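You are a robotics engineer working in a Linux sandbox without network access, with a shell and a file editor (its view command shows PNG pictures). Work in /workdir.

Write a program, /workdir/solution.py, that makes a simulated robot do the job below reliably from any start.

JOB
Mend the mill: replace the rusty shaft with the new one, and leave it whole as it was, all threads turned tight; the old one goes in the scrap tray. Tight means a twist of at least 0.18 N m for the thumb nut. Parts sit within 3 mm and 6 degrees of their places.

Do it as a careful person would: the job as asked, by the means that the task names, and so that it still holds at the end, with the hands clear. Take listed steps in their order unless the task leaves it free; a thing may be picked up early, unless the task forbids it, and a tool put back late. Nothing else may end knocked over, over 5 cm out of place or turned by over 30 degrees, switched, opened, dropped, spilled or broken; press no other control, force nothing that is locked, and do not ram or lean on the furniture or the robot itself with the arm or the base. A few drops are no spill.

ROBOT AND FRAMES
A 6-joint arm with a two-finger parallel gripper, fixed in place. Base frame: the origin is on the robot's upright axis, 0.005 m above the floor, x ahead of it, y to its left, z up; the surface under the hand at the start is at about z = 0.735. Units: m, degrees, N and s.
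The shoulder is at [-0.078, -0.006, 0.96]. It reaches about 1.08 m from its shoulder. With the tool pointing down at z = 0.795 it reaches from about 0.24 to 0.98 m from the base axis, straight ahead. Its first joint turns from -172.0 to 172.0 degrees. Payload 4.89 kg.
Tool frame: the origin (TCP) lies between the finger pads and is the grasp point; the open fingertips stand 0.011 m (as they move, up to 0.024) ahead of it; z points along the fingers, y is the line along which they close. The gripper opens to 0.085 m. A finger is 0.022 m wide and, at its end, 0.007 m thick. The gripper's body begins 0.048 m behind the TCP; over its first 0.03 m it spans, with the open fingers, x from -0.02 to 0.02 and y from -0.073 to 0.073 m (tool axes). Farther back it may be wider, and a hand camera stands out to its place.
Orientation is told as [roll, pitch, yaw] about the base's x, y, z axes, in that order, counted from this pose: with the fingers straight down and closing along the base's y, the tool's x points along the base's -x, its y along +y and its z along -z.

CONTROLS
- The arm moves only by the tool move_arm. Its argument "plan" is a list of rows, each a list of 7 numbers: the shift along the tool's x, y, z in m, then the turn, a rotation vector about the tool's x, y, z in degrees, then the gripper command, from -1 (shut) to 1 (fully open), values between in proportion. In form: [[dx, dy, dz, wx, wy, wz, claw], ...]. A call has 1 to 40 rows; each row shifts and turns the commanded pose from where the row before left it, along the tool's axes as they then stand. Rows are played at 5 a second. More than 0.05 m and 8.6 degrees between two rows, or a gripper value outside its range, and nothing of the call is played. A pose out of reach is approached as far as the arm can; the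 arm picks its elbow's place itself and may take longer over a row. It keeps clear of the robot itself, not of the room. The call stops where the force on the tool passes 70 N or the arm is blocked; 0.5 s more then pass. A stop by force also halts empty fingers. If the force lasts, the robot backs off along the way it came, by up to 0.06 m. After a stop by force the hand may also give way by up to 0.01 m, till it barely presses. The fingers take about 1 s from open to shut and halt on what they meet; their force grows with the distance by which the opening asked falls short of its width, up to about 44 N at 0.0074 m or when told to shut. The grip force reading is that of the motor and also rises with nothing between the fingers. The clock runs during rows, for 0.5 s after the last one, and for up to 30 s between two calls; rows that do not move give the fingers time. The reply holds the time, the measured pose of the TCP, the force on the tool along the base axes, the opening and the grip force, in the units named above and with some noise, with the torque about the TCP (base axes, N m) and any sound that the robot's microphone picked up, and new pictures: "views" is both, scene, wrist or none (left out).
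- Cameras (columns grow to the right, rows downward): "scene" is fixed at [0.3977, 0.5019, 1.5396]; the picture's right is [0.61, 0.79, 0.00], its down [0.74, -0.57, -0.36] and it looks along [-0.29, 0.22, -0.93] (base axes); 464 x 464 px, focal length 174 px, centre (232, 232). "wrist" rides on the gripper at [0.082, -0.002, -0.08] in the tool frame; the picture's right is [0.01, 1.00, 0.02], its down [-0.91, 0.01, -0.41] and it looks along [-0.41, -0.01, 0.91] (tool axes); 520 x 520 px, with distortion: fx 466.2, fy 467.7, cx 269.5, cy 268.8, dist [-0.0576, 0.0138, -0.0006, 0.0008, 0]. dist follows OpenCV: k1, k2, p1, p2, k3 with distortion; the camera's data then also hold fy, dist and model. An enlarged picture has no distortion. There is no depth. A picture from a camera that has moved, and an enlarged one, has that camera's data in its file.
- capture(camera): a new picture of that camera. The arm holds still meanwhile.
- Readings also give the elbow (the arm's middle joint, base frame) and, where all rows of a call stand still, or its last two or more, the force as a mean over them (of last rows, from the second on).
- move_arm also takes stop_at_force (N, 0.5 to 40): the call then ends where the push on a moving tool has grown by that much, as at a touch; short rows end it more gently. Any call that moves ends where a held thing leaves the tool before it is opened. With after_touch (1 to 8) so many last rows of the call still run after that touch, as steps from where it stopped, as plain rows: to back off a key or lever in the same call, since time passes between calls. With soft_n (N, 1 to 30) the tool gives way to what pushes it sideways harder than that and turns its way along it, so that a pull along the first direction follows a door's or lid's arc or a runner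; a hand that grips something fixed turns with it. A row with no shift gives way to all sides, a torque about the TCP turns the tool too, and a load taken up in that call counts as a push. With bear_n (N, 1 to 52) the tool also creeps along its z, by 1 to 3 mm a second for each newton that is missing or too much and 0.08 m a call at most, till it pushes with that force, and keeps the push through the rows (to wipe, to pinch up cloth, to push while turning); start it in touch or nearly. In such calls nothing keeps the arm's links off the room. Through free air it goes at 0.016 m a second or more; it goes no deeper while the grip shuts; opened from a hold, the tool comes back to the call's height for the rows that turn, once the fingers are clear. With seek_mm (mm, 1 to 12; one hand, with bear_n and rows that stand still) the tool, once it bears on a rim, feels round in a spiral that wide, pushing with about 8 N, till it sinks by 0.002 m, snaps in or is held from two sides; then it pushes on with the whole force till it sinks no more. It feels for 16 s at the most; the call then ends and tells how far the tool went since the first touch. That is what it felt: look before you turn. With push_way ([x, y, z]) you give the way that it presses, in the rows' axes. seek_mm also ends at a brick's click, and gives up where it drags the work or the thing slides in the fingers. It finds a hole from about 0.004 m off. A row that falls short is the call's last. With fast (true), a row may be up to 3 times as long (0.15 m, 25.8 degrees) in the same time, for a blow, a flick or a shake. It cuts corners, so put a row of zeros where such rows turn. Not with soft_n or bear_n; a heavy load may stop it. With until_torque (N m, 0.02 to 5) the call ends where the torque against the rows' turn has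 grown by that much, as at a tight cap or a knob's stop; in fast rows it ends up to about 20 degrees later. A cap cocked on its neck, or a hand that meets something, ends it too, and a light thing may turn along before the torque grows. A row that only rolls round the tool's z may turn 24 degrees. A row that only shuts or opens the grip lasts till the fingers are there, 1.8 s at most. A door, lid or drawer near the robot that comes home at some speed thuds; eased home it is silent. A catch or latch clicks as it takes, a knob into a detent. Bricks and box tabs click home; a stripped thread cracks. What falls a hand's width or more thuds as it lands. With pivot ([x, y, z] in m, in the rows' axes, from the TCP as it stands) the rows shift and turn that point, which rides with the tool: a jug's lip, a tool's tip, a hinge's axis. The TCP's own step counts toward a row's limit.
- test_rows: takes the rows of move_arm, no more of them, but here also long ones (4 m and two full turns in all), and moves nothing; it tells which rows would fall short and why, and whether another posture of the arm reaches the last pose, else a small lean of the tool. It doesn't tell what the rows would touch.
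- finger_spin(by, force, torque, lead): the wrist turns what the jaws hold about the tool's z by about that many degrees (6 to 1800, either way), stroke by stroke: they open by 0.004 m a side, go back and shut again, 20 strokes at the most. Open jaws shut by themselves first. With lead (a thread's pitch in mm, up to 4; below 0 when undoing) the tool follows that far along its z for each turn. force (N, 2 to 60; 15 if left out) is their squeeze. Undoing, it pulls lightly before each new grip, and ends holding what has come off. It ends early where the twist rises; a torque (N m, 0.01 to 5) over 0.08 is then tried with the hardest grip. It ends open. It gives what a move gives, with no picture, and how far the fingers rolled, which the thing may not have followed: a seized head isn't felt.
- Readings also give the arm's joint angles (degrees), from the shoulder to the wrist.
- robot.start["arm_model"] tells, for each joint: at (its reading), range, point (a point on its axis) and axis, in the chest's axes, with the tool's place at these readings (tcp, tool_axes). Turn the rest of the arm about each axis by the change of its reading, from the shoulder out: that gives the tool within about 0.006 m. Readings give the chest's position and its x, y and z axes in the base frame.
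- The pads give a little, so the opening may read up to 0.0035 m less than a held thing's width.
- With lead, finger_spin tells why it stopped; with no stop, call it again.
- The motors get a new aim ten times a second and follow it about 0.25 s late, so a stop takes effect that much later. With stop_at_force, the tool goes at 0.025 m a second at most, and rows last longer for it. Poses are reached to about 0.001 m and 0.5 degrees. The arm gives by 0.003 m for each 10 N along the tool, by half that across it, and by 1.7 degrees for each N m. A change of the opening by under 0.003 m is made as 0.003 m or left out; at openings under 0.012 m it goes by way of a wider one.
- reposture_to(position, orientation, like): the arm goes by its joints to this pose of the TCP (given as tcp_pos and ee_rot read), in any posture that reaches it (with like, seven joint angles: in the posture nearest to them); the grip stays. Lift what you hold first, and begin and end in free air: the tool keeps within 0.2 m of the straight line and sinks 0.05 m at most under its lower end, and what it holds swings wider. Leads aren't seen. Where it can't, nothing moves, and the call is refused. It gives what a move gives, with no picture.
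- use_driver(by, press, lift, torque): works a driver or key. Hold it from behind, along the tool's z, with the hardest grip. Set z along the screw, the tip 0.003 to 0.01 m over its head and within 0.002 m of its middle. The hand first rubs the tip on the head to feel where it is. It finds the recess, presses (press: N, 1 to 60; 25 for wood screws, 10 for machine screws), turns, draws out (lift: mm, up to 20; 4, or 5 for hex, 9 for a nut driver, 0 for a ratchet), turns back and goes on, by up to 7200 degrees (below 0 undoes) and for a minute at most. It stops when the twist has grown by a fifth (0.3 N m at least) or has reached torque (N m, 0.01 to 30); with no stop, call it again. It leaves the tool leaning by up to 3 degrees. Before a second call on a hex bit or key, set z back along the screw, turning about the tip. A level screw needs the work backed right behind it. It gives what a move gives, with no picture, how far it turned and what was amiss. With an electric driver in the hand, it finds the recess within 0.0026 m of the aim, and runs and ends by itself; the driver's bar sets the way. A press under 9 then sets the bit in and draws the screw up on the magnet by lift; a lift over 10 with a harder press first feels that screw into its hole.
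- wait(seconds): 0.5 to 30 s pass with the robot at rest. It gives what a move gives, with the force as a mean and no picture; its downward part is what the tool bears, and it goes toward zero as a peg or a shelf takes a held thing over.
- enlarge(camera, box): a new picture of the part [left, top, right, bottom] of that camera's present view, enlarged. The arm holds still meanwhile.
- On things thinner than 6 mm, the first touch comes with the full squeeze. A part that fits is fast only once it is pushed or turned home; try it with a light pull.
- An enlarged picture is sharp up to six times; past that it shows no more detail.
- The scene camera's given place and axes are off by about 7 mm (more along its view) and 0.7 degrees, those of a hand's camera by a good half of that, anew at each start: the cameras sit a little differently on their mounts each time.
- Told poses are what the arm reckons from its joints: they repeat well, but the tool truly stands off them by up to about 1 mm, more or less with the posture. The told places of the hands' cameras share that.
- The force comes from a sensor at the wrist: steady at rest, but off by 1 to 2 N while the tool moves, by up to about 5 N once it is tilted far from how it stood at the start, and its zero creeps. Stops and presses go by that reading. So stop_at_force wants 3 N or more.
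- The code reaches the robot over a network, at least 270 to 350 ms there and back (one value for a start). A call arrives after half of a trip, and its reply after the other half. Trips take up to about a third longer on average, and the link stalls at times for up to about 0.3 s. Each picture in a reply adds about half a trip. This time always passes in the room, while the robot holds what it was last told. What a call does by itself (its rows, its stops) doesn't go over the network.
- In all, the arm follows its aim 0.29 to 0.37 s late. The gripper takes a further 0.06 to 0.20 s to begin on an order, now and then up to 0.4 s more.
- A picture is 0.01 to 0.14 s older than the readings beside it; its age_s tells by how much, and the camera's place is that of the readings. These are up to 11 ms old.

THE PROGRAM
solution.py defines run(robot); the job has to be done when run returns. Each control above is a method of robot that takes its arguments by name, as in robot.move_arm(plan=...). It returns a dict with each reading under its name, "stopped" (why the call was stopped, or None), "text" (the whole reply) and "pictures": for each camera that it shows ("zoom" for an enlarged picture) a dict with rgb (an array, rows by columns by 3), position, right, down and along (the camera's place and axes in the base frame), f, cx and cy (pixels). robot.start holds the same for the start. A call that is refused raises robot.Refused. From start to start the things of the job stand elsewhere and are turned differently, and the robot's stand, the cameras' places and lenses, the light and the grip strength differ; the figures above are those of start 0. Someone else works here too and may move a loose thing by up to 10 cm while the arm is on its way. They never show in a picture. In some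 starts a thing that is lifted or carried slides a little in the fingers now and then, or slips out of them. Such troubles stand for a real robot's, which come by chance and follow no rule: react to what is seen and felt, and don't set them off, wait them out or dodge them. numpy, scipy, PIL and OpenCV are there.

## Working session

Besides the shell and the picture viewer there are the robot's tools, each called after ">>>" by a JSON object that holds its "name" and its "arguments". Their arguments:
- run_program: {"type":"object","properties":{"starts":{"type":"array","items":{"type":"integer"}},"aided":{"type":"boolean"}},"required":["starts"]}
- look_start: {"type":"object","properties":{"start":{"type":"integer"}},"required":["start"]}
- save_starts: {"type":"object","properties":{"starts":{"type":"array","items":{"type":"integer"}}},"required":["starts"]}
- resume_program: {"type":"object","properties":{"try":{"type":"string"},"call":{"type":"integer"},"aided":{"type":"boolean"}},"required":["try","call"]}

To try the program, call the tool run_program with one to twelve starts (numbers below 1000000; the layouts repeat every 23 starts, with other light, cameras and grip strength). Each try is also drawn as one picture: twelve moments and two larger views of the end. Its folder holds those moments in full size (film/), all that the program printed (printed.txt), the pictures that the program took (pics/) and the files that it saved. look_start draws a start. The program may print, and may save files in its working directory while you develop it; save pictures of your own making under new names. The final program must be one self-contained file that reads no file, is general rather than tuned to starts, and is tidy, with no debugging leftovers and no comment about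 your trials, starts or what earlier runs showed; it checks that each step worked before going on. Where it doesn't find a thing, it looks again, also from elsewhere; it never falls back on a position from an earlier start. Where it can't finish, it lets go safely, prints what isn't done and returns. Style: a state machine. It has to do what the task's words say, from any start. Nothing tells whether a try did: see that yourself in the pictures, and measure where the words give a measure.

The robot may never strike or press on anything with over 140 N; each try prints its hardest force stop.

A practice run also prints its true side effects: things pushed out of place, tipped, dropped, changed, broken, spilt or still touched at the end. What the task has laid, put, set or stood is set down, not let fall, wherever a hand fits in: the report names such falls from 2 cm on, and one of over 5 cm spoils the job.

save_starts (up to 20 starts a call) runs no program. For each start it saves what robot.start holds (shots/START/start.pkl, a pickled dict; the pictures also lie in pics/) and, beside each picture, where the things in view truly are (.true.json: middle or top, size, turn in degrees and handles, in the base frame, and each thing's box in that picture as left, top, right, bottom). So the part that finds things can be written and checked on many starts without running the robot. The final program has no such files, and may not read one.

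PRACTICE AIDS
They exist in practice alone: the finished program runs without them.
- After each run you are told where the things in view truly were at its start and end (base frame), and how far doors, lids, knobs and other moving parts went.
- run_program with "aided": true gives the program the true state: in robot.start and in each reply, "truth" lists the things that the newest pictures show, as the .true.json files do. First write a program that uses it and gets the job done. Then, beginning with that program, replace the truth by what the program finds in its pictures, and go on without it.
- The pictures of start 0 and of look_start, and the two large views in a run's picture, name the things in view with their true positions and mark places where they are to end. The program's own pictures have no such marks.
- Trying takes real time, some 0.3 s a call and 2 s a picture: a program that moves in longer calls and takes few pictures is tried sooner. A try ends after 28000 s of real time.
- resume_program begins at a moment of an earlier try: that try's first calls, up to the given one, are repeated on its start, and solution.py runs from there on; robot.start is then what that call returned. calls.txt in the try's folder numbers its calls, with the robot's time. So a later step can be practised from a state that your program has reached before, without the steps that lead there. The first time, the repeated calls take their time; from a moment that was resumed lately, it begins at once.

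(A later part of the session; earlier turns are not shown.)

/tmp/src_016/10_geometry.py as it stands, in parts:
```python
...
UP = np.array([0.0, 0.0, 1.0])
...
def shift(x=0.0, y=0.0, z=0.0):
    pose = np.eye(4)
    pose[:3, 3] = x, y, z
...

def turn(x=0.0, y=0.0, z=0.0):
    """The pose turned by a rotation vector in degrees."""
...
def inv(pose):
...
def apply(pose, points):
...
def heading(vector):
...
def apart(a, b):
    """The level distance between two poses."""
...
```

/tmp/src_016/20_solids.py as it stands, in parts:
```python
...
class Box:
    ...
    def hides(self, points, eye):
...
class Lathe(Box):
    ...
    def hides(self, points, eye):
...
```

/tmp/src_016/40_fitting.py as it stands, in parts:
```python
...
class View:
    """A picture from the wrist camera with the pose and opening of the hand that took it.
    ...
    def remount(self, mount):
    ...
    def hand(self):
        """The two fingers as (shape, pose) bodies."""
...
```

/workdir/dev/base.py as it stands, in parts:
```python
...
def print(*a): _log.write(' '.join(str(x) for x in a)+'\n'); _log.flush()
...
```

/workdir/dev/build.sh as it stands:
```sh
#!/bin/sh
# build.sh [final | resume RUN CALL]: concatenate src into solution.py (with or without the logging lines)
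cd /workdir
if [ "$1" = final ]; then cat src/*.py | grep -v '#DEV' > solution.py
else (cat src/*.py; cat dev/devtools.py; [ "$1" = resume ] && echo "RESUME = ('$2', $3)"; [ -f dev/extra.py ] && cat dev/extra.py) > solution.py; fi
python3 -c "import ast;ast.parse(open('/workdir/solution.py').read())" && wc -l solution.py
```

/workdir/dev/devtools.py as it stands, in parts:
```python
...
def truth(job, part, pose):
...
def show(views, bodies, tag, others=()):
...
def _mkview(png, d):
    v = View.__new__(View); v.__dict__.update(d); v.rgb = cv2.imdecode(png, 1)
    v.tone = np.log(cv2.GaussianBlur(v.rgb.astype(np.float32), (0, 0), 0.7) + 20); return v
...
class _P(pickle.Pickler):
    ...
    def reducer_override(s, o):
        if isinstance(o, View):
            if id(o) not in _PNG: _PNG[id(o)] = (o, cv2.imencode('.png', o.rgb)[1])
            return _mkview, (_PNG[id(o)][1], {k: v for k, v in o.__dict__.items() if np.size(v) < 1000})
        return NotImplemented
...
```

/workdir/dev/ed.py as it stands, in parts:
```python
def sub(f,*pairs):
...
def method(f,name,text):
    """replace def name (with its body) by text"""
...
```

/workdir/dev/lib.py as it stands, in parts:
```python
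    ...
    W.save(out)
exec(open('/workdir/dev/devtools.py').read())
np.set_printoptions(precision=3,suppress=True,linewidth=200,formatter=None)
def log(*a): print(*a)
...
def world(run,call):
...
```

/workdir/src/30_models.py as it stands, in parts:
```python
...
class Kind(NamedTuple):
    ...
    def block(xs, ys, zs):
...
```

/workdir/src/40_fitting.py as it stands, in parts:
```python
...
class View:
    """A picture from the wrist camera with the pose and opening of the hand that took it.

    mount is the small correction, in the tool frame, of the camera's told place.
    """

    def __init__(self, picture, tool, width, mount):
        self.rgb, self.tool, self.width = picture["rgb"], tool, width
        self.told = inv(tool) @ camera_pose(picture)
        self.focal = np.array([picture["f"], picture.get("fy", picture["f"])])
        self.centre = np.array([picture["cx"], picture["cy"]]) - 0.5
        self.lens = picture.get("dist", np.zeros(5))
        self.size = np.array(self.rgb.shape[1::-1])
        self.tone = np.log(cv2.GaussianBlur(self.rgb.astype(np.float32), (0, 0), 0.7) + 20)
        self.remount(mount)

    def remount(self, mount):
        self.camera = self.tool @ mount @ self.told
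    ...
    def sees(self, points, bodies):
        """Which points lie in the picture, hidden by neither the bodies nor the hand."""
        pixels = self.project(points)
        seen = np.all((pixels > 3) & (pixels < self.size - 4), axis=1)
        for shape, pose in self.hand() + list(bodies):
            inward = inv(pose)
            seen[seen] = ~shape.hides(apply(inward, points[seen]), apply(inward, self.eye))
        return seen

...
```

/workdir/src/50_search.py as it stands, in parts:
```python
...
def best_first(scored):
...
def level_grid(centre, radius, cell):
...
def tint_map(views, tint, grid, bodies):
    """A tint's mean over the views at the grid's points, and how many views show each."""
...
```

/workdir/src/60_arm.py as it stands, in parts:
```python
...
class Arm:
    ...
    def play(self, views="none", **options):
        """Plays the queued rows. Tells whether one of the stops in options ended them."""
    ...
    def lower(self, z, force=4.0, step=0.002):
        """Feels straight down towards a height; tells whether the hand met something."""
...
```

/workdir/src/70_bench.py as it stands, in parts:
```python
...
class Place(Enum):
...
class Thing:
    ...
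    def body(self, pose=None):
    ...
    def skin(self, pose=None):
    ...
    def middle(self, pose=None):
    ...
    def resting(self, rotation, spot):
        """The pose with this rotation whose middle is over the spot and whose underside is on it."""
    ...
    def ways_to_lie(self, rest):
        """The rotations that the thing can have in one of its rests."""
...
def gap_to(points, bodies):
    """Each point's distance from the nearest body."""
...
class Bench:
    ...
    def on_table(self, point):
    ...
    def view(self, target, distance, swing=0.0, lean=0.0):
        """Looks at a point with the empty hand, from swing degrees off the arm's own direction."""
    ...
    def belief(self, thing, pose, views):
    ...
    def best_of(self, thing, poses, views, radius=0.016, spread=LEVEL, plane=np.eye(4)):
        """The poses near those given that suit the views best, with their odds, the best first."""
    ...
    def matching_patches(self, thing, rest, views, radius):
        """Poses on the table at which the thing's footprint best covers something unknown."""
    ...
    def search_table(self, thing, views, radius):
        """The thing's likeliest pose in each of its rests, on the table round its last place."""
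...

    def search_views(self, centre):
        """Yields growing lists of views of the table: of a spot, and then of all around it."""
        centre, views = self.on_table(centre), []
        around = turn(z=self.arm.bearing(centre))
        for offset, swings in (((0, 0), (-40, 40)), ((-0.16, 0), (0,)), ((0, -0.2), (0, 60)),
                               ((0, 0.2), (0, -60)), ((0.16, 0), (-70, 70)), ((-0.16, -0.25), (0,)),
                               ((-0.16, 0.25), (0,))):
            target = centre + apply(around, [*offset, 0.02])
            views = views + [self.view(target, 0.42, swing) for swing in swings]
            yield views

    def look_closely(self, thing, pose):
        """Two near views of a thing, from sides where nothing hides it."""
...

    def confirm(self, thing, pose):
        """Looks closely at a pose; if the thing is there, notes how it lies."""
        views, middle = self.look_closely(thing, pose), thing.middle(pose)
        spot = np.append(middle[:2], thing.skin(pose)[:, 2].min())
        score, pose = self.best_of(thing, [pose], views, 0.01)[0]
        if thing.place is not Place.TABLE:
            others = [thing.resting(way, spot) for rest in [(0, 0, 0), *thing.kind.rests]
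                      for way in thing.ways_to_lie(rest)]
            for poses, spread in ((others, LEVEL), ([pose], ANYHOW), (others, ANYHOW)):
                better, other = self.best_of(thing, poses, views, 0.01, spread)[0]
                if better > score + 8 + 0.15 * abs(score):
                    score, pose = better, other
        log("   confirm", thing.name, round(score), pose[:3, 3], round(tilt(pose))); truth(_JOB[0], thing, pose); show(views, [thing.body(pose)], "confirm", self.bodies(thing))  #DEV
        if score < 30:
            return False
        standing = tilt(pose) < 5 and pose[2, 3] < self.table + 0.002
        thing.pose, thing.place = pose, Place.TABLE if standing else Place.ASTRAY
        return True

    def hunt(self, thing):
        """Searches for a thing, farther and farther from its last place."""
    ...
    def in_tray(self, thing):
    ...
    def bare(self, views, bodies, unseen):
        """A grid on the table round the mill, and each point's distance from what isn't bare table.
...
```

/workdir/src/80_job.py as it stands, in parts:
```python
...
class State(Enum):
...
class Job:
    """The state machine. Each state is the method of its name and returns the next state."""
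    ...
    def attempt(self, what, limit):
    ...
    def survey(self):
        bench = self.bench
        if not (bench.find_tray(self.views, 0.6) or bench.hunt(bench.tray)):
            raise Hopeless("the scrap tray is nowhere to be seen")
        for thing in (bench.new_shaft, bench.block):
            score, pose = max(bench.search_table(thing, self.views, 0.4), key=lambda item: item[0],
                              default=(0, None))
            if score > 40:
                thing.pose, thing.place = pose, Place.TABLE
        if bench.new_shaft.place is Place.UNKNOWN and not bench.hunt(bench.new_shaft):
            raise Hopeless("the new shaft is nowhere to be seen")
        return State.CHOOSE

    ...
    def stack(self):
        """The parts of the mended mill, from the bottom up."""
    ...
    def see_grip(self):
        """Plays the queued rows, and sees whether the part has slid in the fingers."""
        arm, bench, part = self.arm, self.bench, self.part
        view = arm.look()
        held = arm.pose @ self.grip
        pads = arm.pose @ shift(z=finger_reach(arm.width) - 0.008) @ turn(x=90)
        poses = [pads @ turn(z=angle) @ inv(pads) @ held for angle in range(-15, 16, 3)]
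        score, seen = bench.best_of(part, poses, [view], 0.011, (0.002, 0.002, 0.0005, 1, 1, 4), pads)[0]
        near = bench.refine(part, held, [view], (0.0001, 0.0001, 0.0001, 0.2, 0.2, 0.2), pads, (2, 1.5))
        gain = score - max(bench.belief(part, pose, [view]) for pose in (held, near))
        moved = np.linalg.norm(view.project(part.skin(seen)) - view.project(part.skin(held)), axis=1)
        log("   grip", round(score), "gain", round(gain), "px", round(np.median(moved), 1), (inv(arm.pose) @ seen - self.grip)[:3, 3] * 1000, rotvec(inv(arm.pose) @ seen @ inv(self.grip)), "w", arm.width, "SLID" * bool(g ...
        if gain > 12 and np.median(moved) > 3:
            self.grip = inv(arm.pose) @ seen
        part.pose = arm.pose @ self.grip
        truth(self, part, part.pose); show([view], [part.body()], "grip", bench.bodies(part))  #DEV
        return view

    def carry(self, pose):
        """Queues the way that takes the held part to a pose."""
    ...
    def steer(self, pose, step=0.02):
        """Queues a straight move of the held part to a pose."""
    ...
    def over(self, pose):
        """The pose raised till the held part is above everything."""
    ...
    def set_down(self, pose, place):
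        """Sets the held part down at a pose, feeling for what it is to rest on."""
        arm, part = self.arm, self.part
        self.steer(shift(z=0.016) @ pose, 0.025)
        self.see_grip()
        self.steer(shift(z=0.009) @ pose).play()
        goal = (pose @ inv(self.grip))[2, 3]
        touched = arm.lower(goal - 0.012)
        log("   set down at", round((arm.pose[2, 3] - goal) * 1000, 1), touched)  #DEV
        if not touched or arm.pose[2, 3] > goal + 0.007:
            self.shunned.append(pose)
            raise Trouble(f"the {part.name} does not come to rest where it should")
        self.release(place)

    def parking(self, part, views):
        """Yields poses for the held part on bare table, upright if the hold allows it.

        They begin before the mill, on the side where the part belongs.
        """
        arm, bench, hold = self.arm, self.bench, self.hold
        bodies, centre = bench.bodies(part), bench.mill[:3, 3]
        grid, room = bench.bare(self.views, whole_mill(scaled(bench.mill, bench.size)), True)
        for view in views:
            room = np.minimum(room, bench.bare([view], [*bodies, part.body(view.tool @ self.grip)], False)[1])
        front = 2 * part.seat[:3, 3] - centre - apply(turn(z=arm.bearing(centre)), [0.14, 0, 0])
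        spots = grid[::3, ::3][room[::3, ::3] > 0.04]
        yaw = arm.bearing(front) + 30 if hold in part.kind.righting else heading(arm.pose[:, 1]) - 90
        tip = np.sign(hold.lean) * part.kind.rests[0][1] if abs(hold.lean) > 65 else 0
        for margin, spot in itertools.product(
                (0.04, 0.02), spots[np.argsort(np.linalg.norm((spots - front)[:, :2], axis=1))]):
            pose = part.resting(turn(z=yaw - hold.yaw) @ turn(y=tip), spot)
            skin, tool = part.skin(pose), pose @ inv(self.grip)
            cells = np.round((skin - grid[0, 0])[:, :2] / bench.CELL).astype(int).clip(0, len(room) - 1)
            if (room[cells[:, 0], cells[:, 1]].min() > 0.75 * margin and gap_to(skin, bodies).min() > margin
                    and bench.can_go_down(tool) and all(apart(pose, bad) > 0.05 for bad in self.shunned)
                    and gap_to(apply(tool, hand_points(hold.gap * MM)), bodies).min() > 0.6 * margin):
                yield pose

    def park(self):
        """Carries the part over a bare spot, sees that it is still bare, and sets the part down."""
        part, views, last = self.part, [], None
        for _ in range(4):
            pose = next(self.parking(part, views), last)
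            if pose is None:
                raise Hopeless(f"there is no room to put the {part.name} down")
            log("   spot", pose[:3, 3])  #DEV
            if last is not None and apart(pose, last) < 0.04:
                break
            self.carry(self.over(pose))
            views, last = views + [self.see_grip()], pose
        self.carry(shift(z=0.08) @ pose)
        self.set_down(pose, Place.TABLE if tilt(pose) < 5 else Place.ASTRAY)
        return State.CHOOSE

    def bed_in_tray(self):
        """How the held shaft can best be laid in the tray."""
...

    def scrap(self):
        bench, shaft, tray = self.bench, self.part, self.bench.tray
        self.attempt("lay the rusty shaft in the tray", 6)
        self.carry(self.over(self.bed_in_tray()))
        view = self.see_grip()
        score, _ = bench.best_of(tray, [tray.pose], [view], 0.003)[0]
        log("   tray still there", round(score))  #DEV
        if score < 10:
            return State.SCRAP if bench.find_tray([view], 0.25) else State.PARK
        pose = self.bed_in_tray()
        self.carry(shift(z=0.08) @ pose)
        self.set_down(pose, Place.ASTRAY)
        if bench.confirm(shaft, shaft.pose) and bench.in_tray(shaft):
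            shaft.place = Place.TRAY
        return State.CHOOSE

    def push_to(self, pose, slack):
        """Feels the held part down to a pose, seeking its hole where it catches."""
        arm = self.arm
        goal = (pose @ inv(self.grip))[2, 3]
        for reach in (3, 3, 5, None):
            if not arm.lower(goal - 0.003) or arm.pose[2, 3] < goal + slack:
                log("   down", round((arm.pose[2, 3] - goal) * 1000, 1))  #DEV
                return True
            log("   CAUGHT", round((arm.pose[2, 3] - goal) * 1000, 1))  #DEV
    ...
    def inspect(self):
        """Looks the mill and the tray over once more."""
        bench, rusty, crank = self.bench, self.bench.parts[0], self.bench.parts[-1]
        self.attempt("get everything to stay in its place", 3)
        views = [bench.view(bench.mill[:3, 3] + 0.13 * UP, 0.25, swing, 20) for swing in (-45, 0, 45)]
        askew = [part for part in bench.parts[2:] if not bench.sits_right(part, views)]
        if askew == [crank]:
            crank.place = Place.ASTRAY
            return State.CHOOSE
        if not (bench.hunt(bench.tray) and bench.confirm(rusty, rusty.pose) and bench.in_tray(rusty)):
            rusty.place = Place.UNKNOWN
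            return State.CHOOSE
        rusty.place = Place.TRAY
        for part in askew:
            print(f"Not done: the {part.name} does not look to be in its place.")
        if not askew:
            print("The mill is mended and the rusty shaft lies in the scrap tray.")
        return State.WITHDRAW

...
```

View /tmp/m.png

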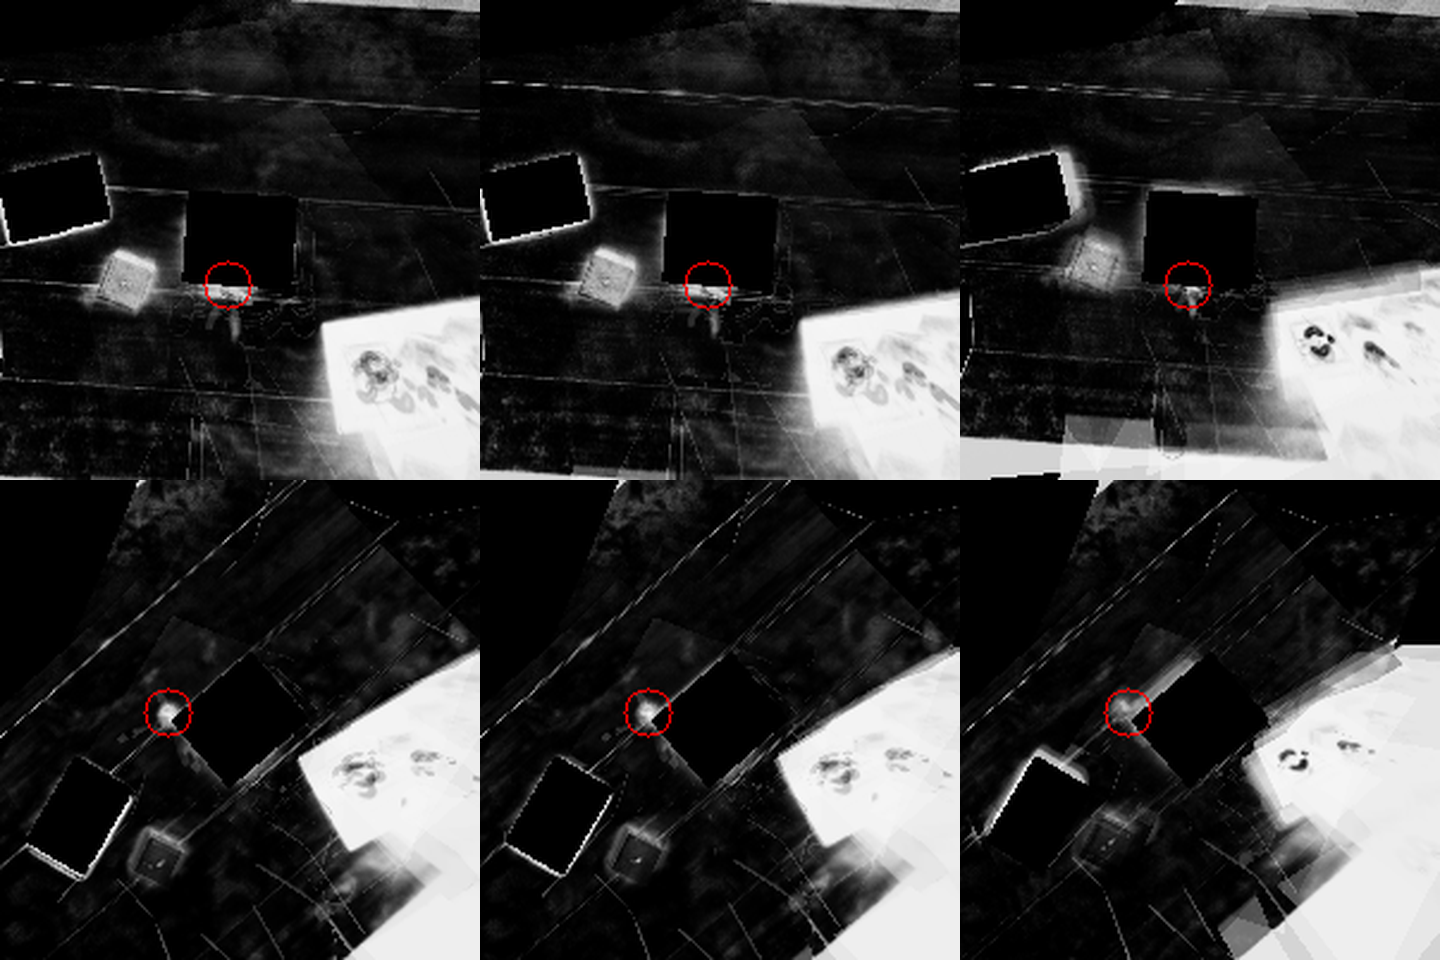

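```bash
cd /workdir && cat > /tmp/e.py <<'E'
import sys; sys.path.insert(0,'/workdir/dev'); sys.dont_write_bytecode=True
from ed import *
method('70','matching_patches','''    def matching_patches(self, thing, rest, views, radius):
        """Poses on the table at which the thing's footprint best covers something unknown."""
        bodies, ways, matches = self.bodies(thing), thing.ways_to_lie(rest), []
        grid = level_grid(self.on_table(thing.middle()), radius, 0.004)
        height = min(0.018, 0.4 * np.ptp(thing.skin(turn(*rest))[:, 2]))
        level, _ = tint_map(views, unlike_table, grid + height * UP, bodies)
        level *= gap_to(grid.reshape(-1, 3) + 0.007 * UP, bodies).reshape(level.shape) > 0.002
        patch = level_grid(np.zeros(3), 0.088, 0.004)
        for way in ways:
            shape, pose = thing.body(thing.resting(way, 0.002 * UP))
            foot = shape.hides(apply(inv(pose), patch.reshape(-1, 3)), apply(inv(pose), 5 * UP))
            foot = ndimage.binary_fill_holes(foot.reshape(patch.shape[:2]))
            rim = ndimage.binary_dilation(foot, iterations=4) & ~ndimage.binary_dilation(foot)
            matches.append(cv2.filter2D(level, -1, foot / foot.sum() - 1.6 * rim / rim.sum()))
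        matches = np.stack(matches, axis=2)
        best = matches.max(axis=2)
        peaks = (best == ndimage.maximum_filter(best, 9)) & (best > 0)
        return [thing.resting(ways[way], spot)
                for _, spot, match in best_first(zip(best[peaks], grid[peaks], matches[peaks]))[:25]
                for way in np.argsort(-match)[:3]]
''')
method('70','search_table','''    def search_table(self, thing, views, radius):
        """The thing's likeliest pose in each of its rests, on the table round its last place."""
        found, bodies = [], self.bodies(thing)
        for rest in [(0, 0, 0), *thing.kind.rests]:
            poses = self.matching_patches(thing, rest, views, radius)
            found += [(score, pose) for score, pose in self.best_of(thing, poses, views)
                      if np.median(gap_to(thing.skin(pose), bodies)) > 0.004][:1]
            found and log("   search", thing.name, rest, round(found[-1][0]), found[-1][1][:3, 3])  #DEV
            if found and found[-1][0] > 150:
                break
        return best_first(found)
''')
E
python3 /tmp/e.py; python3 /tmp/t1.py | grep -v '^t'
```

```text
rusty shaft [0.196 0.453 0.745]
   search rusty shaft (0, 0, 0) -16 [0.211 0.24  0.746]
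   search rusty shaft (0, 97.5, 0) 161 [0.207 0.442 0.766]
ring burr [0.375 0.377 0.747]
   search ring burr (0, 0, 0) 213 [0.375 0.377 0.746]
hopper [0.271 0.677 0.746]
   search hopper (0, 0, 0) 442 [0.27  0.677 0.746]
bridge bar [0.225 0.527 0.747]
   search bridge bar (0, 0, 0) 263 [0.225 0.527 0.746]
left nut [0.3   0.587 0.746]
   search left nut (0, 0, 0) 155 [0.3   0.587 0.746]
right nut [0.466 0.407 0.746]
collar [0.316 0.437 0.747]
   search collar (0, 0, 0) 190 [0.316 0.437 0.746]
crank [0.336 0.51  0.747]
   search crank (0, 0, 0) 177 [0.336 0.51  0.746]
new shaft [0.441 0.498 0.746]
   search new shaft (0, 0, 0) 60 [0.441 0.498 0.746]
   search new shaft (0, 97.5, 0) 60 [0.42  0.488 0.766]
wooden block [0.45  0.617 0.746]
   search wooden block (0, 0, 0) 6 [0.486 0.692 0.746]
   search wooden block (90, 0, 0) 65 [0.524 0.458 0.78 ]
017_start4 new shaft Place.TABLE [0.441 0.498 0.746]
017_start4 wooden block Place.UNKNOWN [0.45  0.617 0.746]
   search new shaft (0, 0, 0) 397 [0.441 0.498 0.746]
   search wooden block (0, 0, 0) -27 [0.586 0.387 0.746]
   search wooden block (90, 0, 0) -7 [0.417 0.286 0.78 ]
017_start1 new shaft Place.TABLE [0.767 0.22  0.733]
017_start1 wooden block Place.TABLE [0.753 0.05  0.733]
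   search new shaft (0, 0, 0) -9 [ 0.879 -0.177  0.733]
   search new shaft (0, 97.5, 0) -3 [ 0.683 -0.099  0.753]
   search wooden block (0, 0, 0) 32 [ 0.628 -0.031  0.733]
   search wooden block (90, 0, 0) 104 [0.83  0.415 0.768]
017_start2 new shaft Place.TABLE [0.436 0.634 0.747]
017_start2 wooden block Place.TABLE [0.565 0.647 0.747]
   search new shaft (0, 0, 0) 381 [0.436 0.634 0.747]
   search wooden block (0, 0, 0) 258 [0.565 0.647 0.747]
017_start17 new shaft Place.TABLE [0.662 0.617 0.748]
017_start17 wooden block Place.TABLE [0.547 0.618 0.748]
   search new shaft (0, 0, 0) 345 [0.665 0.62  0.748]
   search wooden block (0, 0, 0) 700 [0.547 0.618 0.748]
```

```bash
cd /workdir && cat > /tmp/t2.py <<'E'
import sys; sys.dont_write_bytecode=True
exec(open('/workdir/dev/lib.py').read())
run='017_start1'
c=int(sorted(os.listdir(f'runs/{run}/ck'))[2][:3]); job,b,R,V=world(run,c)
b.block.place=Place.UNKNOWN
for p in (b.new_shaft,b.block):
    po=p.pose; print([round(b.belief(p,po,[v])) for v in job.views])
    p.pose=b.mill
    c=b.matching_patches(p,(0,0,0),job.views,0.4)
    print(po[:3,3],heading(po[:,0]),[(round(apart(q,po),3),round(heading(q[:,0]))) for q in c][:30])
    print([(round(s),q[:3,3]) for s,q in b.best_of(p,c,job.views)])
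    print(np.median(gap_to(p.skin(po),b.bodies(p))))
    p.pose=po
E
python3 /tmp/t2.py
```

```text
[0, 0, 38, 58, 56, 3, 41, 66, 0, 7]
[0.767 0.22  0.733] 0.02825693045165477 [(0.027, 0), (0.459, 0), (0.031, 0), (0.5, 0), (0.387, 0), (0.331, 0), (0.123, 0), (0.524, 0), (0.543, 0), (0.59, 0), (0.062, 0), (0.563, 0), (0.235, 0), (0.35, 0), (0.243, 0), (0.358, 0), (0.146, 0), (0.418, 0), (0.162, 0), (0.163, 0), (0.398, 0), (0.493, 0), (0.324, 0), (0.339, 0), (0.45, 0)]
[(-9, array([ 0.879, -0.177,  0.733])), (-21, array([ 1.109, -0.064,  0.733])), (-28, array([ 1.108, -0.093,  0.733])), (-39, array([ 1.104, -0.152,  0.733]))]
0.02557143435753095
[0, 0, 106, 110, 30, 58, 60, 31, 35, 76]
[0.753 0.05  0.733] 68.56106519691161 [(0.197, 12), (0.197, 102), (0.197, 96), (0.133, 0), (0.133, 90), (0.133, 6), (0.374, 0), (0.374, 90), (0.374, 6), (0.238, 30), (0.238, 120), (0.238, 114), (0.659, 54), (0.659, 144), (0.659, 126), (0.02, 54), (0.02, 144), (0.02, 126), (0.739, 36), (0.739, 54), (0.739, 144), (0.212, 0), (0.212, 90), (0.212, 6), (0.132, 12), (0.132, 102), (0.132, 96), (0.122, 36), (0.122, 126), (0.122, 120)]
[(32, array([ 0.628, -0.031,  0.733])), (32, array([ 0.628, -0.031,  0.733])), (-3, array([ 0.591, -0.036,  0.733])), (-3, array([ 0.591, -0.036,  0.733]))]
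0.09007925690223972
```

```bash
cd /workdir && cat dev/data.py; ls runs; ls runs/*/replies.pkl; du -sh runs; df -h /workdir | tail -1
```

```text
exec(open('/workdir/dev/lib.py').read())
import time
STARTS=(0,1,3,4,5,8,11,12,13,17,19,35)
def data(s):
    S=pickle.load(open(f'/workdir/runs/012_start{s}/shots.pkl','rb'))
    T={}
    for r in S:
        for t in r.get('truth') or []: T.setdefault(t['name'],t)
    V={}
    for r in S:
        if 'wrist' in r['pictures']: V.setdefault(r['tag'],[]).append(View(r['pictures']['wrist'],tool_pose(r),r['gripper_width'],np.eye(4)))
    return V,T
whole=whole_mill
def calib(views,M):
    def pose(x): return scaled(M@shift(*x[6:9])@turn(z=x[9]),MM*(1+x[10]))
    def model(x,v): v.remount(nudge(x[:6])); return whole(pose(x))+v.hand()
    x,sup=fit(views,model,[.005,.004,.008]+[.6]*3+[.01]*3+[3,.04],blur=(12,9,7,5,4,3,2,1.5,1,1))
    return nudge(x[:6]),pose(x),x,sup
002_start1
003_start0
004_start0
005_start0
006_start0
007_start0
008_start0
009_start0
010_start0
011_start0
012_start0
012_start1
012_start11
012_start12
012_start13
012_start17
012_start19
012_start3
012_start35
012_start4
012_start5
012_start8
013_start0
013_start13
014_start0
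014_start1
014_start12
014_start13
014_start17
014_start4
015_start0
016_start0
016_start1
016_start12
016_start13
016_start17
016_start4
017_start1
017_start17
017_start2
017_start4
runs/016_start0/replies.pkl
runs/016_start1/replies.pkl
runs/016_start12/replies.pkl
runs/016_start13/replies.pkl
runs/016_start17/replies.pkl
runs/016_start4/replies.pkl
runs/017_start1/replies.pkl
runs/017_start17/replies.pkl
runs/017_start2/replies.pkl
runs/017_start4/replies.pkl
3.1G	runs
/dev/vda        252G  4.5G   77G   6% /
```

```bash
cd /workdir && cat > /tmp/e.py <<'E'
import sys; sys.path.insert(0,'/workdir/dev'); sys.dont_write_bytecode=True
from ed import *
sub('70','1.6 * rim','1.2 * rim',
'''        return [thing.resting(ways[way], spot)
                for _, spot, match in best_first(zip(best[peaks], grid[peaks], matches[peaks]))[:25]
                for way in np.argsort(-match)[:3]]
''','''        peaks = best_first(zip(best[peaks], grid[peaks], matches[peaks]))[:25]
        return [thing.resting(ways[way], spot) for rank, (_, spot, match) in enumerate(peaks)
                for way in np.argsort(-match)[:12 if rank < 6 else 2]]
''','in self.best_of(thing, poses, views)\n','in self.best_of(thing, poses, views, 0.03)\n',
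'''    def search_views(self, centre):''','''    def follow_tray(self, views):
        """Finds the tray again, near where it was; tells whether it is there."""
        tray = self.tray
        poses = [tray.pose @ shift(*offset) @ turn(z=yaw) for yaw in range(-12, 13, 4)
                 for offset in level_grid(np.zeros(3), 0.1, 0.05).reshape(-1, 3)]
        score, pose = self.best_of(tray, poses, views, 0.027)[0]
        log("   tray still there", round(score), (pose - tray.pose)[:3, 3] * 1000); show(views, [tray.body(pose)], "tray")  #DEV
        if score > 15:
            tray.pose = pose
        return score > 15

    def search_views(self, centre):''')
sub('40','''        self.remount(mount)

''','''        self.held = []
        self.remount(mount)

''','in self.hand() + list(bodies):','in self.hand() + self.held + list(bodies):',
'''of the camera's told place.
''','''of the camera's told place; held lists the
    bodies in the hand.
''')
method('80','scrap','''    def scrap(self):
        """Looks at the tray past the held shaft, and lays the shaft in it."""
        bench, shaft, views = self.bench, self.part, []
        self.attempt("lay the rusty shaft in the tray", 6)
        for side in (0.07, -0.07):
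            self.carry(shift(*side * bench.tray.pose[:3, 1]) @ self.over(self.bed_in_tray()))
            views.append(self.see_grip())
            if bench.follow_tray(views):
                break
        else:
            return State.PARK
        self.set_down(self.bed_in_tray(), Place.ASTRAY)
        self.check_scrap()
        return State.CHOOSE

    def check_scrap(self):
        """Looks whether the rusty shaft lies in the tray."""
        bench, shaft = self.bench, self.bench.parts[0]
        shaft.place = Place.ASTRAY
        views = bench.look_closely(shaft, shaft.pose)
        if bench.follow_tray(views) and bench.confirm(shaft, shaft.pose, views) and bench.in_tray(shaft):
            shaft.place = Place.TRAY
        return shaft.place is Place.TRAY
''')
sub('80','''        bench, shaft, views = self.bench, self.part, []
''','''        bench, views = self.bench, []
''','''        part.pose = arm.pose @ self.grip
        truth(self, part, part.pose); show([view], [part.body()], "grip", bench.bodies(part))  #DEV
''','''        part.pose = arm.pose @ self.grip
        truth(self, part, part.pose); show([view], [part.body()], "grip", bench.bodies(part))  #DEV
        view.held = [part.body()]
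''','''        self.steer(shift(z=0.016) @ pose, 0.025)
        self.see_grip()
        self.steer(shift(z=0.009) @ pose).play()
        goal = (pose @ inv(self.grip))[2, 3]
        touched = arm.lower(goal - 0.012)
''','''        self.carry(shift(z=0.05) @ pose)
        self.see_grip()
        goal = (pose @ inv(self.grip))[2, 3]
        touched = (self.steer(shift(z=0.009) @ pose, 0.005).play(stop_at_force=6)
                   or arm.lower(goal - 0.012))
''','''bench.bare([view], [*bodies, part.body(view.tool @ self.grip)], False)[1])''','''bench.bare([view], bodies, False)[1])''',
'''if abs(hold.lean) > 65 else 0''','''if abs(hold.lean) > 50 else 0''',
'''turn(z=yaw - hold.yaw) @ turn(y=tip), spot)''','''turn(z=yaw) @ turn(y=tip) @ turn(z=-hold.yaw), spot)''',
'''        self.carry(shift(z=0.08) @ pose)
        self.set_down(pose, Place.TABLE''','''        self.set_down(pose, Place.TABLE''',
'''        if not (bench.hunt(bench.tray) and bench.confirm(rusty, rusty.pose) and bench.in_tray(rusty)):
            rusty.place = Place.UNKNOWN
            return State.CHOOSE
        rusty.place = Place.TRAY
''','''        if not self.check_scrap():
            return State.CHOOSE
''','''        bench, rusty, crank = self.bench, self.bench.parts[0], self.bench.parts[-1]
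''','''        bench, crank = self.bench, self.bench.parts[-1]
''','''            score, pose = max(bench.search_table(thing, self.views, 0.4), key=lambda item: item[0],
                              default=(0, None))
            if score > 40:
                thing.pose, thing.place = pose, Place.TABLE
''','''            for score, pose in bench.search_table(thing, self.views, 0.4)[:1]:
                if score > 110:
                    thing.pose, thing.place = pose, Place.TABLE
''')
sub('70','''    def confirm(self, thing, pose):
        """Looks closely at a pose; if the thing is there, notes how it lies."""
        views, middle = self.look_closely(thing, pose), thing.middle(pose)
''','''    def confirm(self, thing, pose, views=None):
        """Looks closely at a pose; if the thing is there, notes how it lies."""
        views, middle = views or self.look_closely(thing, pose), thing.middle(pose)
''')
sub('/workdir/dev/devtools.py','v = View.__new__(View); ','v = View.__new__(View); v.held = []; ','if np.size(v) < 1000}','if k != "held" and np.size(v) < 1000}')
E
python3 /tmp/e.py; cat > dev/extra.py <<'E'
def _stop(self):
    r = self.robot.capture(camera='scene')
    return State.DONE
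Job.locate = _stop
E
dev/build.sh
```

```text
1890 solution.py
```

>>> {"name": "run_program", "arguments": {"starts": [6,7,9,10,14,15,16,18,24,34,36,42], "aided": true}}

```text
start 6: the program ran to its end; ended at 58 s after 11 calls; force stops 0; side effects: none; picture: runs/018_start6/film.png
truly, at the start (base frame, m): new shaft middle [0.595, 0.492, 0.789], turned 126.0 degrees; brass hopper middle [0.416, 0.572, 0.841], turned -49.0 degrees; bridge bar middle [0.416, 0.572, 0.868], turned -49.0 degrees; mill crank middle [0.441, 0.544, 0.912], turned -49.0 degrees; scrap tray top [0.612, 0.292, 0.734], turned -49.0 degrees; scrap tray middle [0.612, 0.292, 0.748], turned -49.0 degrees; wooden block middle [0.528, 0.487, 0.745], turned -56.0 degrees
truly, at the end (base frame, m): new shaft middle [0.595, 0.492, 0.789], turned 126.0 degrees; ring burr middle [0.416, 0.572, 0.815], turned -49.0 degrees; brass hopper middle [0.416, 0.572, 0.841], turned -49.0 degrees; bridge bar middle [0.416, 0.572, 0.868], turned -49.0 degrees; mill crank middle [0.441, 0.544, 0.912], turned -49.0 degrees; thumb nut middle [0.38, 0.613, 0.881], turned 109.0 degrees; thumb nut middle [0.451, 0.532, 0.881], turned -172.0 degrees; scrap tray top [0.612, 0.292, 0.734], turned -49.0 degrees; scrap tray middle [0.612, 0.292, 0.748], turned -49.0 degrees; wooden block middle [0.528, 0.487, 0.745], turned -56.0 degrees; grounds box middle [0.406, 0.564, 0.764], turned -49.0 degrees

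start 7: the program ran to its end; ended at 45 s after 9 calls; force stops 0; side effects: none; picture: runs/018_start7/film.png
truly, at the start (base frame, m): new shaft middle [0.556, 0.577, 0.808], turned -158.0 degrees; ring burr middle [0.481, 0.671, 0.835], turned -48.0 degrees; brass hopper middle [0.481, 0.671, 0.863], turned -48.0 degrees; bridge bar middle [0.481, 0.671, 0.891], turned -48.0 degrees; mill crank middle [0.507, 0.642, 0.936], turned -48.0 degrees; thumb nut middle [0.443, 0.713, 0.904], turned -77.0 degrees; rusty shaft middle [0.481, 0.671, 0.871], turned -48.0 degrees; scrap tray top [0.676, 0.387, 0.752], turned -51.0 degrees; scrap tray middle [0.676, 0.387, 0.765], turned -51.0 degrees
truly, at the end (base frame, m): new shaft middle [0.556, 0.577, 0.808], turned -158.0 degrees; ring burr middle [0.481, 0.671, 0.835], turned -48.0 degrees; brass hopper middle [0.481, 0.671, 0.863], turned -48.0 degrees; bridge bar middle [0.481, 0.671, 0.891], turned -48.0 degrees; mill crank middle [0.507, 0.642, 0.936], turned -48.0 degrees; thumb nut middle [0.443, 0.713, 0.904], turned -77.0 degrees; thumb nut middle [0.519, 0.63, 0.904], turned -142.0 degrees; rusty shaft middle [0.481, 0.671, 0.871], turned -48.0 degrees; scrap tray top [0.676, 0.387, 0.752], turned -51.0 degrees; scrap tray middle [0.676, 0.387, 0.765], turned -51.0 degrees; grounds box middle [0.471, 0.662, 0.783], turned -48.0 degrees; wooden block middle [0.723, 0.541, 0.763], turned -23.0 degrees

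start 9: the program ran to its end; ended at 65 s after 13 calls; force stops 0; side effects: none; picture: runs/018_start9/film.png
truly, at the start (base frame, m): new shaft middle [0.429, 0.627, 0.8], turned -117.0 degrees; brass hopper middle [0.35, 0.762, 0.856], turned -44.0 degrees; bridge bar middle [0.35, 0.762, 0.884], turned -44.0 degrees; mill crank middle [0.378, 0.734, 0.93], turned -44.0 degrees; scrap tray top [0.582, 0.49, 0.744], turned -52.0 degrees
truly, at the end (base frame, m): new shaft middle [0.429, 0.627, 0.8], turned -117.0 degrees; ring burr middle [0.35, 0.762, 0.828], turned -44.0 degrees; brass hopper middle [0.35, 0.762, 0.856], turned -44.0 degrees; bridge bar middle [0.35, 0.762, 0.884], turned -44.0 degrees; mill crank middle [0.378, 0.734, 0.93], turned -44.0 degrees; thumb nut middle [0.309, 0.802, 0.897], turned 47.0 degrees; scrap tray top [0.582, 0.49, 0.744], turned -52.0 degrees; scrap tray middle [0.582, 0.49, 0.759], turned -52.0 degrees; wooden block middle [0.512, 0.675, 0.755], turned -58.0 degrees; grounds box middle [0.34, 0.752, 0.775], turned -44.0 degrees

start 10: the program ran to its end; ended at 48 s after 9 calls; force stops 0; side effects: none; picture: runs/018_start10/film.png
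truly, at the start (base frame, m): new shaft middle [0.598, 0.655, 0.791], turned 29.0 degrees; ring burr middle [0.382, 0.662, 0.817], turned -40.0 degrees; brass hopper middle [0.382, 0.662, 0.843], turned -40.0 degrees; bridge bar middle [0.382, 0.662, 0.87], turned -40.0 degrees; spacer collar middle [0.382, 0.662, 0.884], turned -40.0 degrees; mill crank middle [0.41, 0.639, 0.913], turned -40.0 degrees; thumb nut middle [0.341, 0.696, 0.88], turned -40.0 degrees; thumb nut middle [0.423, 0.627, 0.882], turned 119.0 degrees; rusty shaft middle [0.382, 0.662, 0.852], turned -40.0 degrees; scrap tray top [0.613, 0.396, 0.737], turned -25.0 degrees; grounds box middle [0.374, 0.652, 0.767], turned -40.0 degrees; wooden block middle [0.551, 0.576, 0.748], turned -22.0 degrees
truly, at the end (base frame, m): new shaft middle [0.598, 0.655, 0.791], turned 29.0 degrees; ring burr middle [0.382, 0.662, 0.817], turned -40.0 degrees; brass hopper middle [0.382, 0.662, 0.843], turned -40.0 degrees; bridge bar middle [0.382, 0.662, 0.87], turned -40.0 degrees; mill crank middle [0.41, 0.639, 0.913], turned -40.0 degrees; thumb nut middle [0.341, 0.696, 0.88], turned -40.0 degrees; scrap tray top [0.613, 0.396, 0.737], turned -25.0 degrees; scrap tray middle [0.613, 0.396, 0.752], turned -25.0 degrees; wooden block middle [0.551, 0.576, 0.748], turned -22.0 degrees

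start 14: the program ran to its end; ended at 70 s after 13 calls; force stops 0; side effects: none; picture: runs/018_start14/film.png
truly, at the start (base frame, m): new shaft middle [0.593, 0.546, 0.803], turned -161.0 degrees; brass hopper middle [0.462, 0.582, 0.854], turned -50.0 degrees; bridge bar middle [0.462, 0.582, 0.881], turned -50.0 degrees; mill crank middle [0.486, 0.553, 0.924], turned -50.0 degrees; scrap tray top [0.624, 0.31, 0.75], turned -46.0 degrees; scrap tray middle [0.624, 0.31, 0.764], turned -46.0 degrees
truly, at the end (base frame, m): new shaft middle [0.593, 0.546, 0.803], turned -161.0 degrees; ring burr middle [0.462, 0.582, 0.828], turned -50.0 degrees; brass hopper middle [0.462, 0.582, 0.854], turned -50.0 degrees; bridge bar middle [0.462, 0.582, 0.881], turned -50.0 degrees; spacer collar middle [0.463, 0.581, 0.895], turned -50.0 degrees; mill crank middle [0.486, 0.553, 0.924], turned -50.0 degrees; thumb nut middle [0.428, 0.622, 0.892], turned -50.0 degrees; rusty shaft middle [0.463, 0.581, 0.862], turned -50.0 degrees; scrap tray top [0.624, 0.31, 0.75], turned -46.0 degrees; scrap tray middle [0.624, 0.31, 0.764], turned -46.0 degrees; wooden block middle [0.653, 0.449, 0.779], turned -37.0 degrees; grounds box middle [0.452, 0.573, 0.779], turned -50.0 degrees

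start 15: the program ran to its end; ended at 55 s after 11 calls; force stops 0; side effects: none; picture: runs/018_start15/film.png
truly, at the start (base frame, m): new shaft middle [0.626, 0.661, 0.806], turned -23.0 degrees; brass hopper middle [0.449, 0.701, 0.859], turned -42.0 degrees; bridge bar middle [0.449, 0.701, 0.886], turned -42.0 degrees; mill crank middle [0.476, 0.676, 0.93], turned -42.0 degrees; scrap tray top [0.655, 0.421, 0.752], turned -30.0 degrees; scrap tray middle [0.655, 0.421, 0.765], turned -30.0 degrees
truly, at the end (base frame, m): new shaft middle [0.626, 0.661, 0.806], turned -23.0 degrees; ring burr middle [0.449, 0.701, 0.833], turned -42.0 degrees; brass hopper middle [0.449, 0.701, 0.859], turned -42.0 degrees; bridge bar middle [0.449, 0.701, 0.886], turned -42.0 degrees; spacer collar middle [0.449, 0.701, 0.901], turned -42.0 degrees; mill crank middle [0.476, 0.676, 0.93], turned -42.0 degrees; thumb nut middle [0.408, 0.738, 0.897], turned -42.0 degrees; thumb nut middle [0.489, 0.664, 0.899], turned 59.0 degrees; rusty shaft middle [0.449, 0.701, 0.868], turned -42.0 degrees; scrap tray top [0.655, 0.421, 0.752], turned -30.0 degrees; scrap tray middle [0.655, 0.421, 0.765], turned -30.0 degrees; grounds box middle [0.44, 0.691, 0.782], turned -42.0 degrees; wooden block middle [0.712, 0.611, 0.763], turned 3.0 degrees

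start 16: the program ran to its end; ended at 47 s after 9 calls; force stops 0; side effects: none; picture: runs/018_start16/film.png
truly, at the start (base frame, m): new shaft middle [0.6, 0.604, 0.804], turned -128.0 degrees; ring burr middle [0.421, 0.584, 0.83], turned -45.0 degrees; brass hopper middle [0.421, 0.584, 0.857], turned -45.0 degrees; bridge bar middle [0.421, 0.584, 0.884], turned -45.0 degrees; spacer collar middle [0.421, 0.583, 0.898], turned -45.0 degrees; mill crank middle [0.448, 0.557, 0.927], turned -45.0 degrees; thumb nut middle [0.382, 0.622, 0.896], turned 75.0 degrees; thumb nut middle [0.459, 0.546, 0.896], turned 178.0 degrees; rusty shaft middle [0.421, 0.583, 0.865], turned -45.0 degrees; scrap tray top [0.633, 0.301, 0.75], turned -65.0 degrees; grounds box middle [0.411, 0.575, 0.78], turned -45.0 degrees
truly, at the end (base frame, m): new shaft middle [0.6, 0.604, 0.804], turned -128.0 degrees; ring burr middle [0.421, 0.584, 0.83], turned -45.0 degrees; brass hopper middle [0.421, 0.584, 0.857], turned -45.0 degrees; bridge bar middle [0.421, 0.584, 0.884], turned -45.0 degrees; spacer collar middle [0.421, 0.583, 0.898], turned -45.0 degrees; mill crank middle [0.448, 0.557, 0.927], turned -45.0 degrees; scrap tray top [0.633, 0.301, 0.75], turned -65.0 degrees; wooden block middle [0.553, 0.442, 0.761], turned -31.0 degrees; scrap tray middle [0.633, 0.301, 0.763], turned -65.0 degrees; grounds box middle [0.411, 0.575, 0.78], turned -45.0 degrees

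start 18: the program ran to its end; ended at 59 s after 11 calls; force stops 0; side effects: none; picture: runs/018_start18/film.png
truly, at the start (base frame, m): new shaft middle [0.502, 0.53, 0.802], turned 70.0 degrees; brass hopper middle [0.369, 0.575, 0.855], turned -46.0 degrees; bridge bar middle [0.369, 0.575, 0.882], turned -46.0 degrees; mill crank middle [0.395, 0.548, 0.926], turned -46.0 degrees; thumb nut middle [0.331, 0.614, 0.893], turned -46.0 degrees; scrap tray top [0.58, 0.32, 0.749], turned -65.0 degrees
truly, at the end (base frame, m): new shaft middle [0.502, 0.53, 0.802], turned 70.0 degrees; ring burr middle [0.369, 0.575, 0.829], turned -46.0 degrees; brass hopper middle [0.369, 0.575, 0.855], turned -46.0 degrees; bridge bar middle [0.369, 0.575, 0.882], turned -46.0 degrees; spacer collar middle [0.369, 0.575, 0.896], turned -46.0 degrees; mill crank middle [0.395, 0.548, 0.926], turned -46.0 degrees; thumb nut middle [0.331, 0.614, 0.893], turned -46.0 degrees; thumb nut middle [0.406, 0.536, 0.894], turned 123.0 degrees; rusty shaft middle [0.369, 0.575, 0.863], turned -46.0 degrees; scrap tray top [0.58, 0.32, 0.749], turned -65.0 degrees; scrap tray middle [0.58, 0.32, 0.763], turned -65.0 degrees; grounds box middle [0.359, 0.566, 0.778], turned -46.0 degrees; wooden block middle [0.572, 0.477, 0.759], turned -58.0 degrees

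start 24: the program ran to its end; ended at 47 s after 9 calls; force stops 0; side effects: none; picture: runs/018_start24/film.png
truly, at the start (base frame, m): new shaft middle [0.766, 0.221, 0.793], turned 170.0 degrees; ring burr middle [0.688, 0.238, 0.82], turned -94.0 degrees; brass hopper middle [0.688, 0.238, 0.848], turned -94.0 degrees; bridge bar middle [0.688, 0.238, 0.876], turned -94.0 degrees; spacer collar middle [0.688, 0.237, 0.891], turned -94.0 degrees; mill crank middle [0.685, 0.198, 0.922], turned -94.0 degrees; thumb nut middle [0.692, 0.295, 0.889], turned -138.0 degrees; thumb nut middle [0.684, 0.181, 0.889], turned 134.0 degrees; rusty shaft middle [0.688, 0.237, 0.857], turned -94.0 degrees; scrap tray top [0.617, -0.073, 0.736], turned -77.0 degrees; grounds box middle [0.674, 0.239, 0.767], turned -94.0 degrees
truly, at the end (base frame, m): new shaft middle [0.766, 0.221, 0.793], turned 170.0 degrees; ring burr middle [0.688, 0.238, 0.82], turned -94.0 degrees; brass hopper middle [0.688, 0.238, 0.848], turned -94.0 degrees; bridge bar middle [0.688, 0.238, 0.876], turned -94.0 degrees; mill crank middle [0.685, 0.198, 0.922], turned -94.0 degrees; thumb nut middle [0.692, 0.295, 0.889], turned -138.0 degrees; thumb nut middle [0.684, 0.181, 0.889], turned 134.0 degrees; scrap tray top [0.617, -0.073, 0.736], turned -77.0 degrees; scrap tray middle [0.617, -0.073, 0.751], turned -77.0 degrees; grounds box middle [0.674, 0.239, 0.767], turned -94.0 degrees; wooden block middle [0.752, 0.05, 0.748], turned -111.0 degrees

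start 34: the program ran to its end; ended at 58 s after 11 calls; force stops 0; side effects: none; picture: runs/018_start34/film.png
truly, at the start (base frame, m): new shaft middle [0.38, 0.747, 0.8], turned -108.0 degrees; ring burr middle [0.376, 0.621, 0.826], turned -51.0 degrees; brass hopper middle [0.376, 0.621, 0.852], turned -51.0 degrees; bridge bar middle [0.376, 0.621, 0.879], turned -51.0 degrees; spacer collar middle [0.376, 0.62, 0.893], turned -51.0 degrees; mill crank middle [0.399, 0.591, 0.923], turned -51.0 degrees; thumb nut middle [0.342, 0.663, 0.891], turned 35.0 degrees; rusty shaft middle [0.376, 0.62, 0.86], turned -51.0 degrees; scrap tray top [0.53, 0.342, 0.746], turned -41.0 degrees
truly, at the end (base frame, m): new shaft middle [0.38, 0.747, 0.8], turned -108.0 degrees; ring burr middle [0.376, 0.621, 0.826], turned -51.0 degrees; brass hopper middle [0.376, 0.621, 0.852], turned -51.0 degrees; bridge bar middle [0.376, 0.621, 0.879], turned -51.0 degrees; spacer collar middle [0.376, 0.62, 0.893], turned -51.0 degrees; mill crank middle [0.399, 0.591, 0.923], turned -51.0 degrees; thumb nut middle [0.342, 0.663, 0.891], turned 35.0 degrees; thumb nut middle [0.41, 0.579, 0.892], turned -125.0 degrees; rusty shaft middle [0.376, 0.62, 0.86], turned -51.0 degrees; scrap tray top [0.53, 0.342, 0.746], turned -41.0 degrees; scrap tray middle [0.53, 0.342, 0.76], turned -41.0 degrees; grounds box middle [0.365, 0.613, 0.775], turned -51.0 degrees; wooden block middle [0.511, 0.539, 0.756], turned -59.0 degrees

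start 36: the program ran to its end; ended at 44 s after 9 calls; force stops 0; side effects: none; picture: runs/018_start36/film.png
truly, at the start (base frame, m): new shaft middle [0.367, 0.702, 0.8], turned 6.0 degrees; ring burr middle [0.309, 0.636, 0.826], turned -44.0 degrees; brass hopper middle [0.309, 0.636, 0.852], turned -44.0 degrees; bridge bar middle [0.309, 0.636, 0.879], turned -44.0 degrees; mill crank middle [0.336, 0.61, 0.921], turned -44.0 degrees; thumb nut middle [0.271, 0.673, 0.89], turned 103.0 degrees; scrap tray top [0.517, 0.392, 0.747], turned -34.0 degrees; grounds box middle [0.3, 0.626, 0.777], turned -44.0 degrees
truly, at the end (base frame, m): new shaft middle [0.367, 0.702, 0.8], turned 6.0 degrees; ring burr middle [0.309, 0.636, 0.826], turned -44.0 degrees; brass hopper middle [0.309, 0.636, 0.852], turned -44.0 degrees; bridge bar middle [0.309, 0.636, 0.879], turned -44.0 degrees; spacer collar middle [0.309, 0.635, 0.893], turned -44.0 degrees; mill crank middle [0.336, 0.61, 0.921], turned -44.0 degrees; thumb nut middle [0.271, 0.673, 0.89], turned 103.0 degrees; thumb nut middle [0.347, 0.599, 0.891], turned 166.0 degrees; rusty shaft middle [0.309, 0.635, 0.86], turned -44.0 degrees; scrap tray top [0.517, 0.392, 0.747], turned -34.0 degrees; grounds box middle [0.3, 0.626, 0.777], turned -44.0 degrees; wooden block middle [0.464, 0.565, 0.758], turned -31.0 degrees; scrap tray middle [0.517, 0.392, 0.76], turned -34.0 degrees

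start 42: the program ran to its end; ended at 47 s after 9 calls; force stops 0; side effects: none; picture: runs/018_start42/film.png
truly, at the start (base frame, m): new shaft middle [0.395, 0.848, 0.802], turned 29.0 degrees; brass hopper middle [0.344, 0.743, 0.854], turned -43.0 degrees; bridge bar middle [0.345, 0.743, 0.88], turned -43.0 degrees; mill crank middle [0.372, 0.718, 0.922], turned -43.0 degrees; thumb nut middle [0.306, 0.779, 0.891], turned -41.0 degrees; scrap tray top [0.547, 0.487, 0.75], turned -46.0 degrees
truly, at the end (base frame, m): new shaft middle [0.395, 0.848, 0.802], turned 29.0 degrees; ring burr middle [0.344, 0.743, 0.828], turned -43.0 degrees; brass hopper middle [0.344, 0.743, 0.854], turned -43.0 degrees; bridge bar middle [0.345, 0.743, 0.88], turned -43.0 degrees; mill crank middle [0.372, 0.718, 0.922], turned -43.0 degrees; thumb nut middle [0.306, 0.779, 0.891], turned -41.0 degrees; thumb nut middle [0.383, 0.707, 0.892], turned -100.0 degrees; rusty shaft middle [0.345, 0.743, 0.862], turned -43.0 degrees; scrap tray top [0.547, 0.487, 0.75], turned -46.0 degrees; scrap tray middle [0.547, 0.487, 0.763], turned -46.0 degrees; grounds box middle [0.336, 0.734, 0.779], turned -43.0 degrees; wooden block middle [0.516, 0.689, 0.76], turned -3.0 degrees
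```

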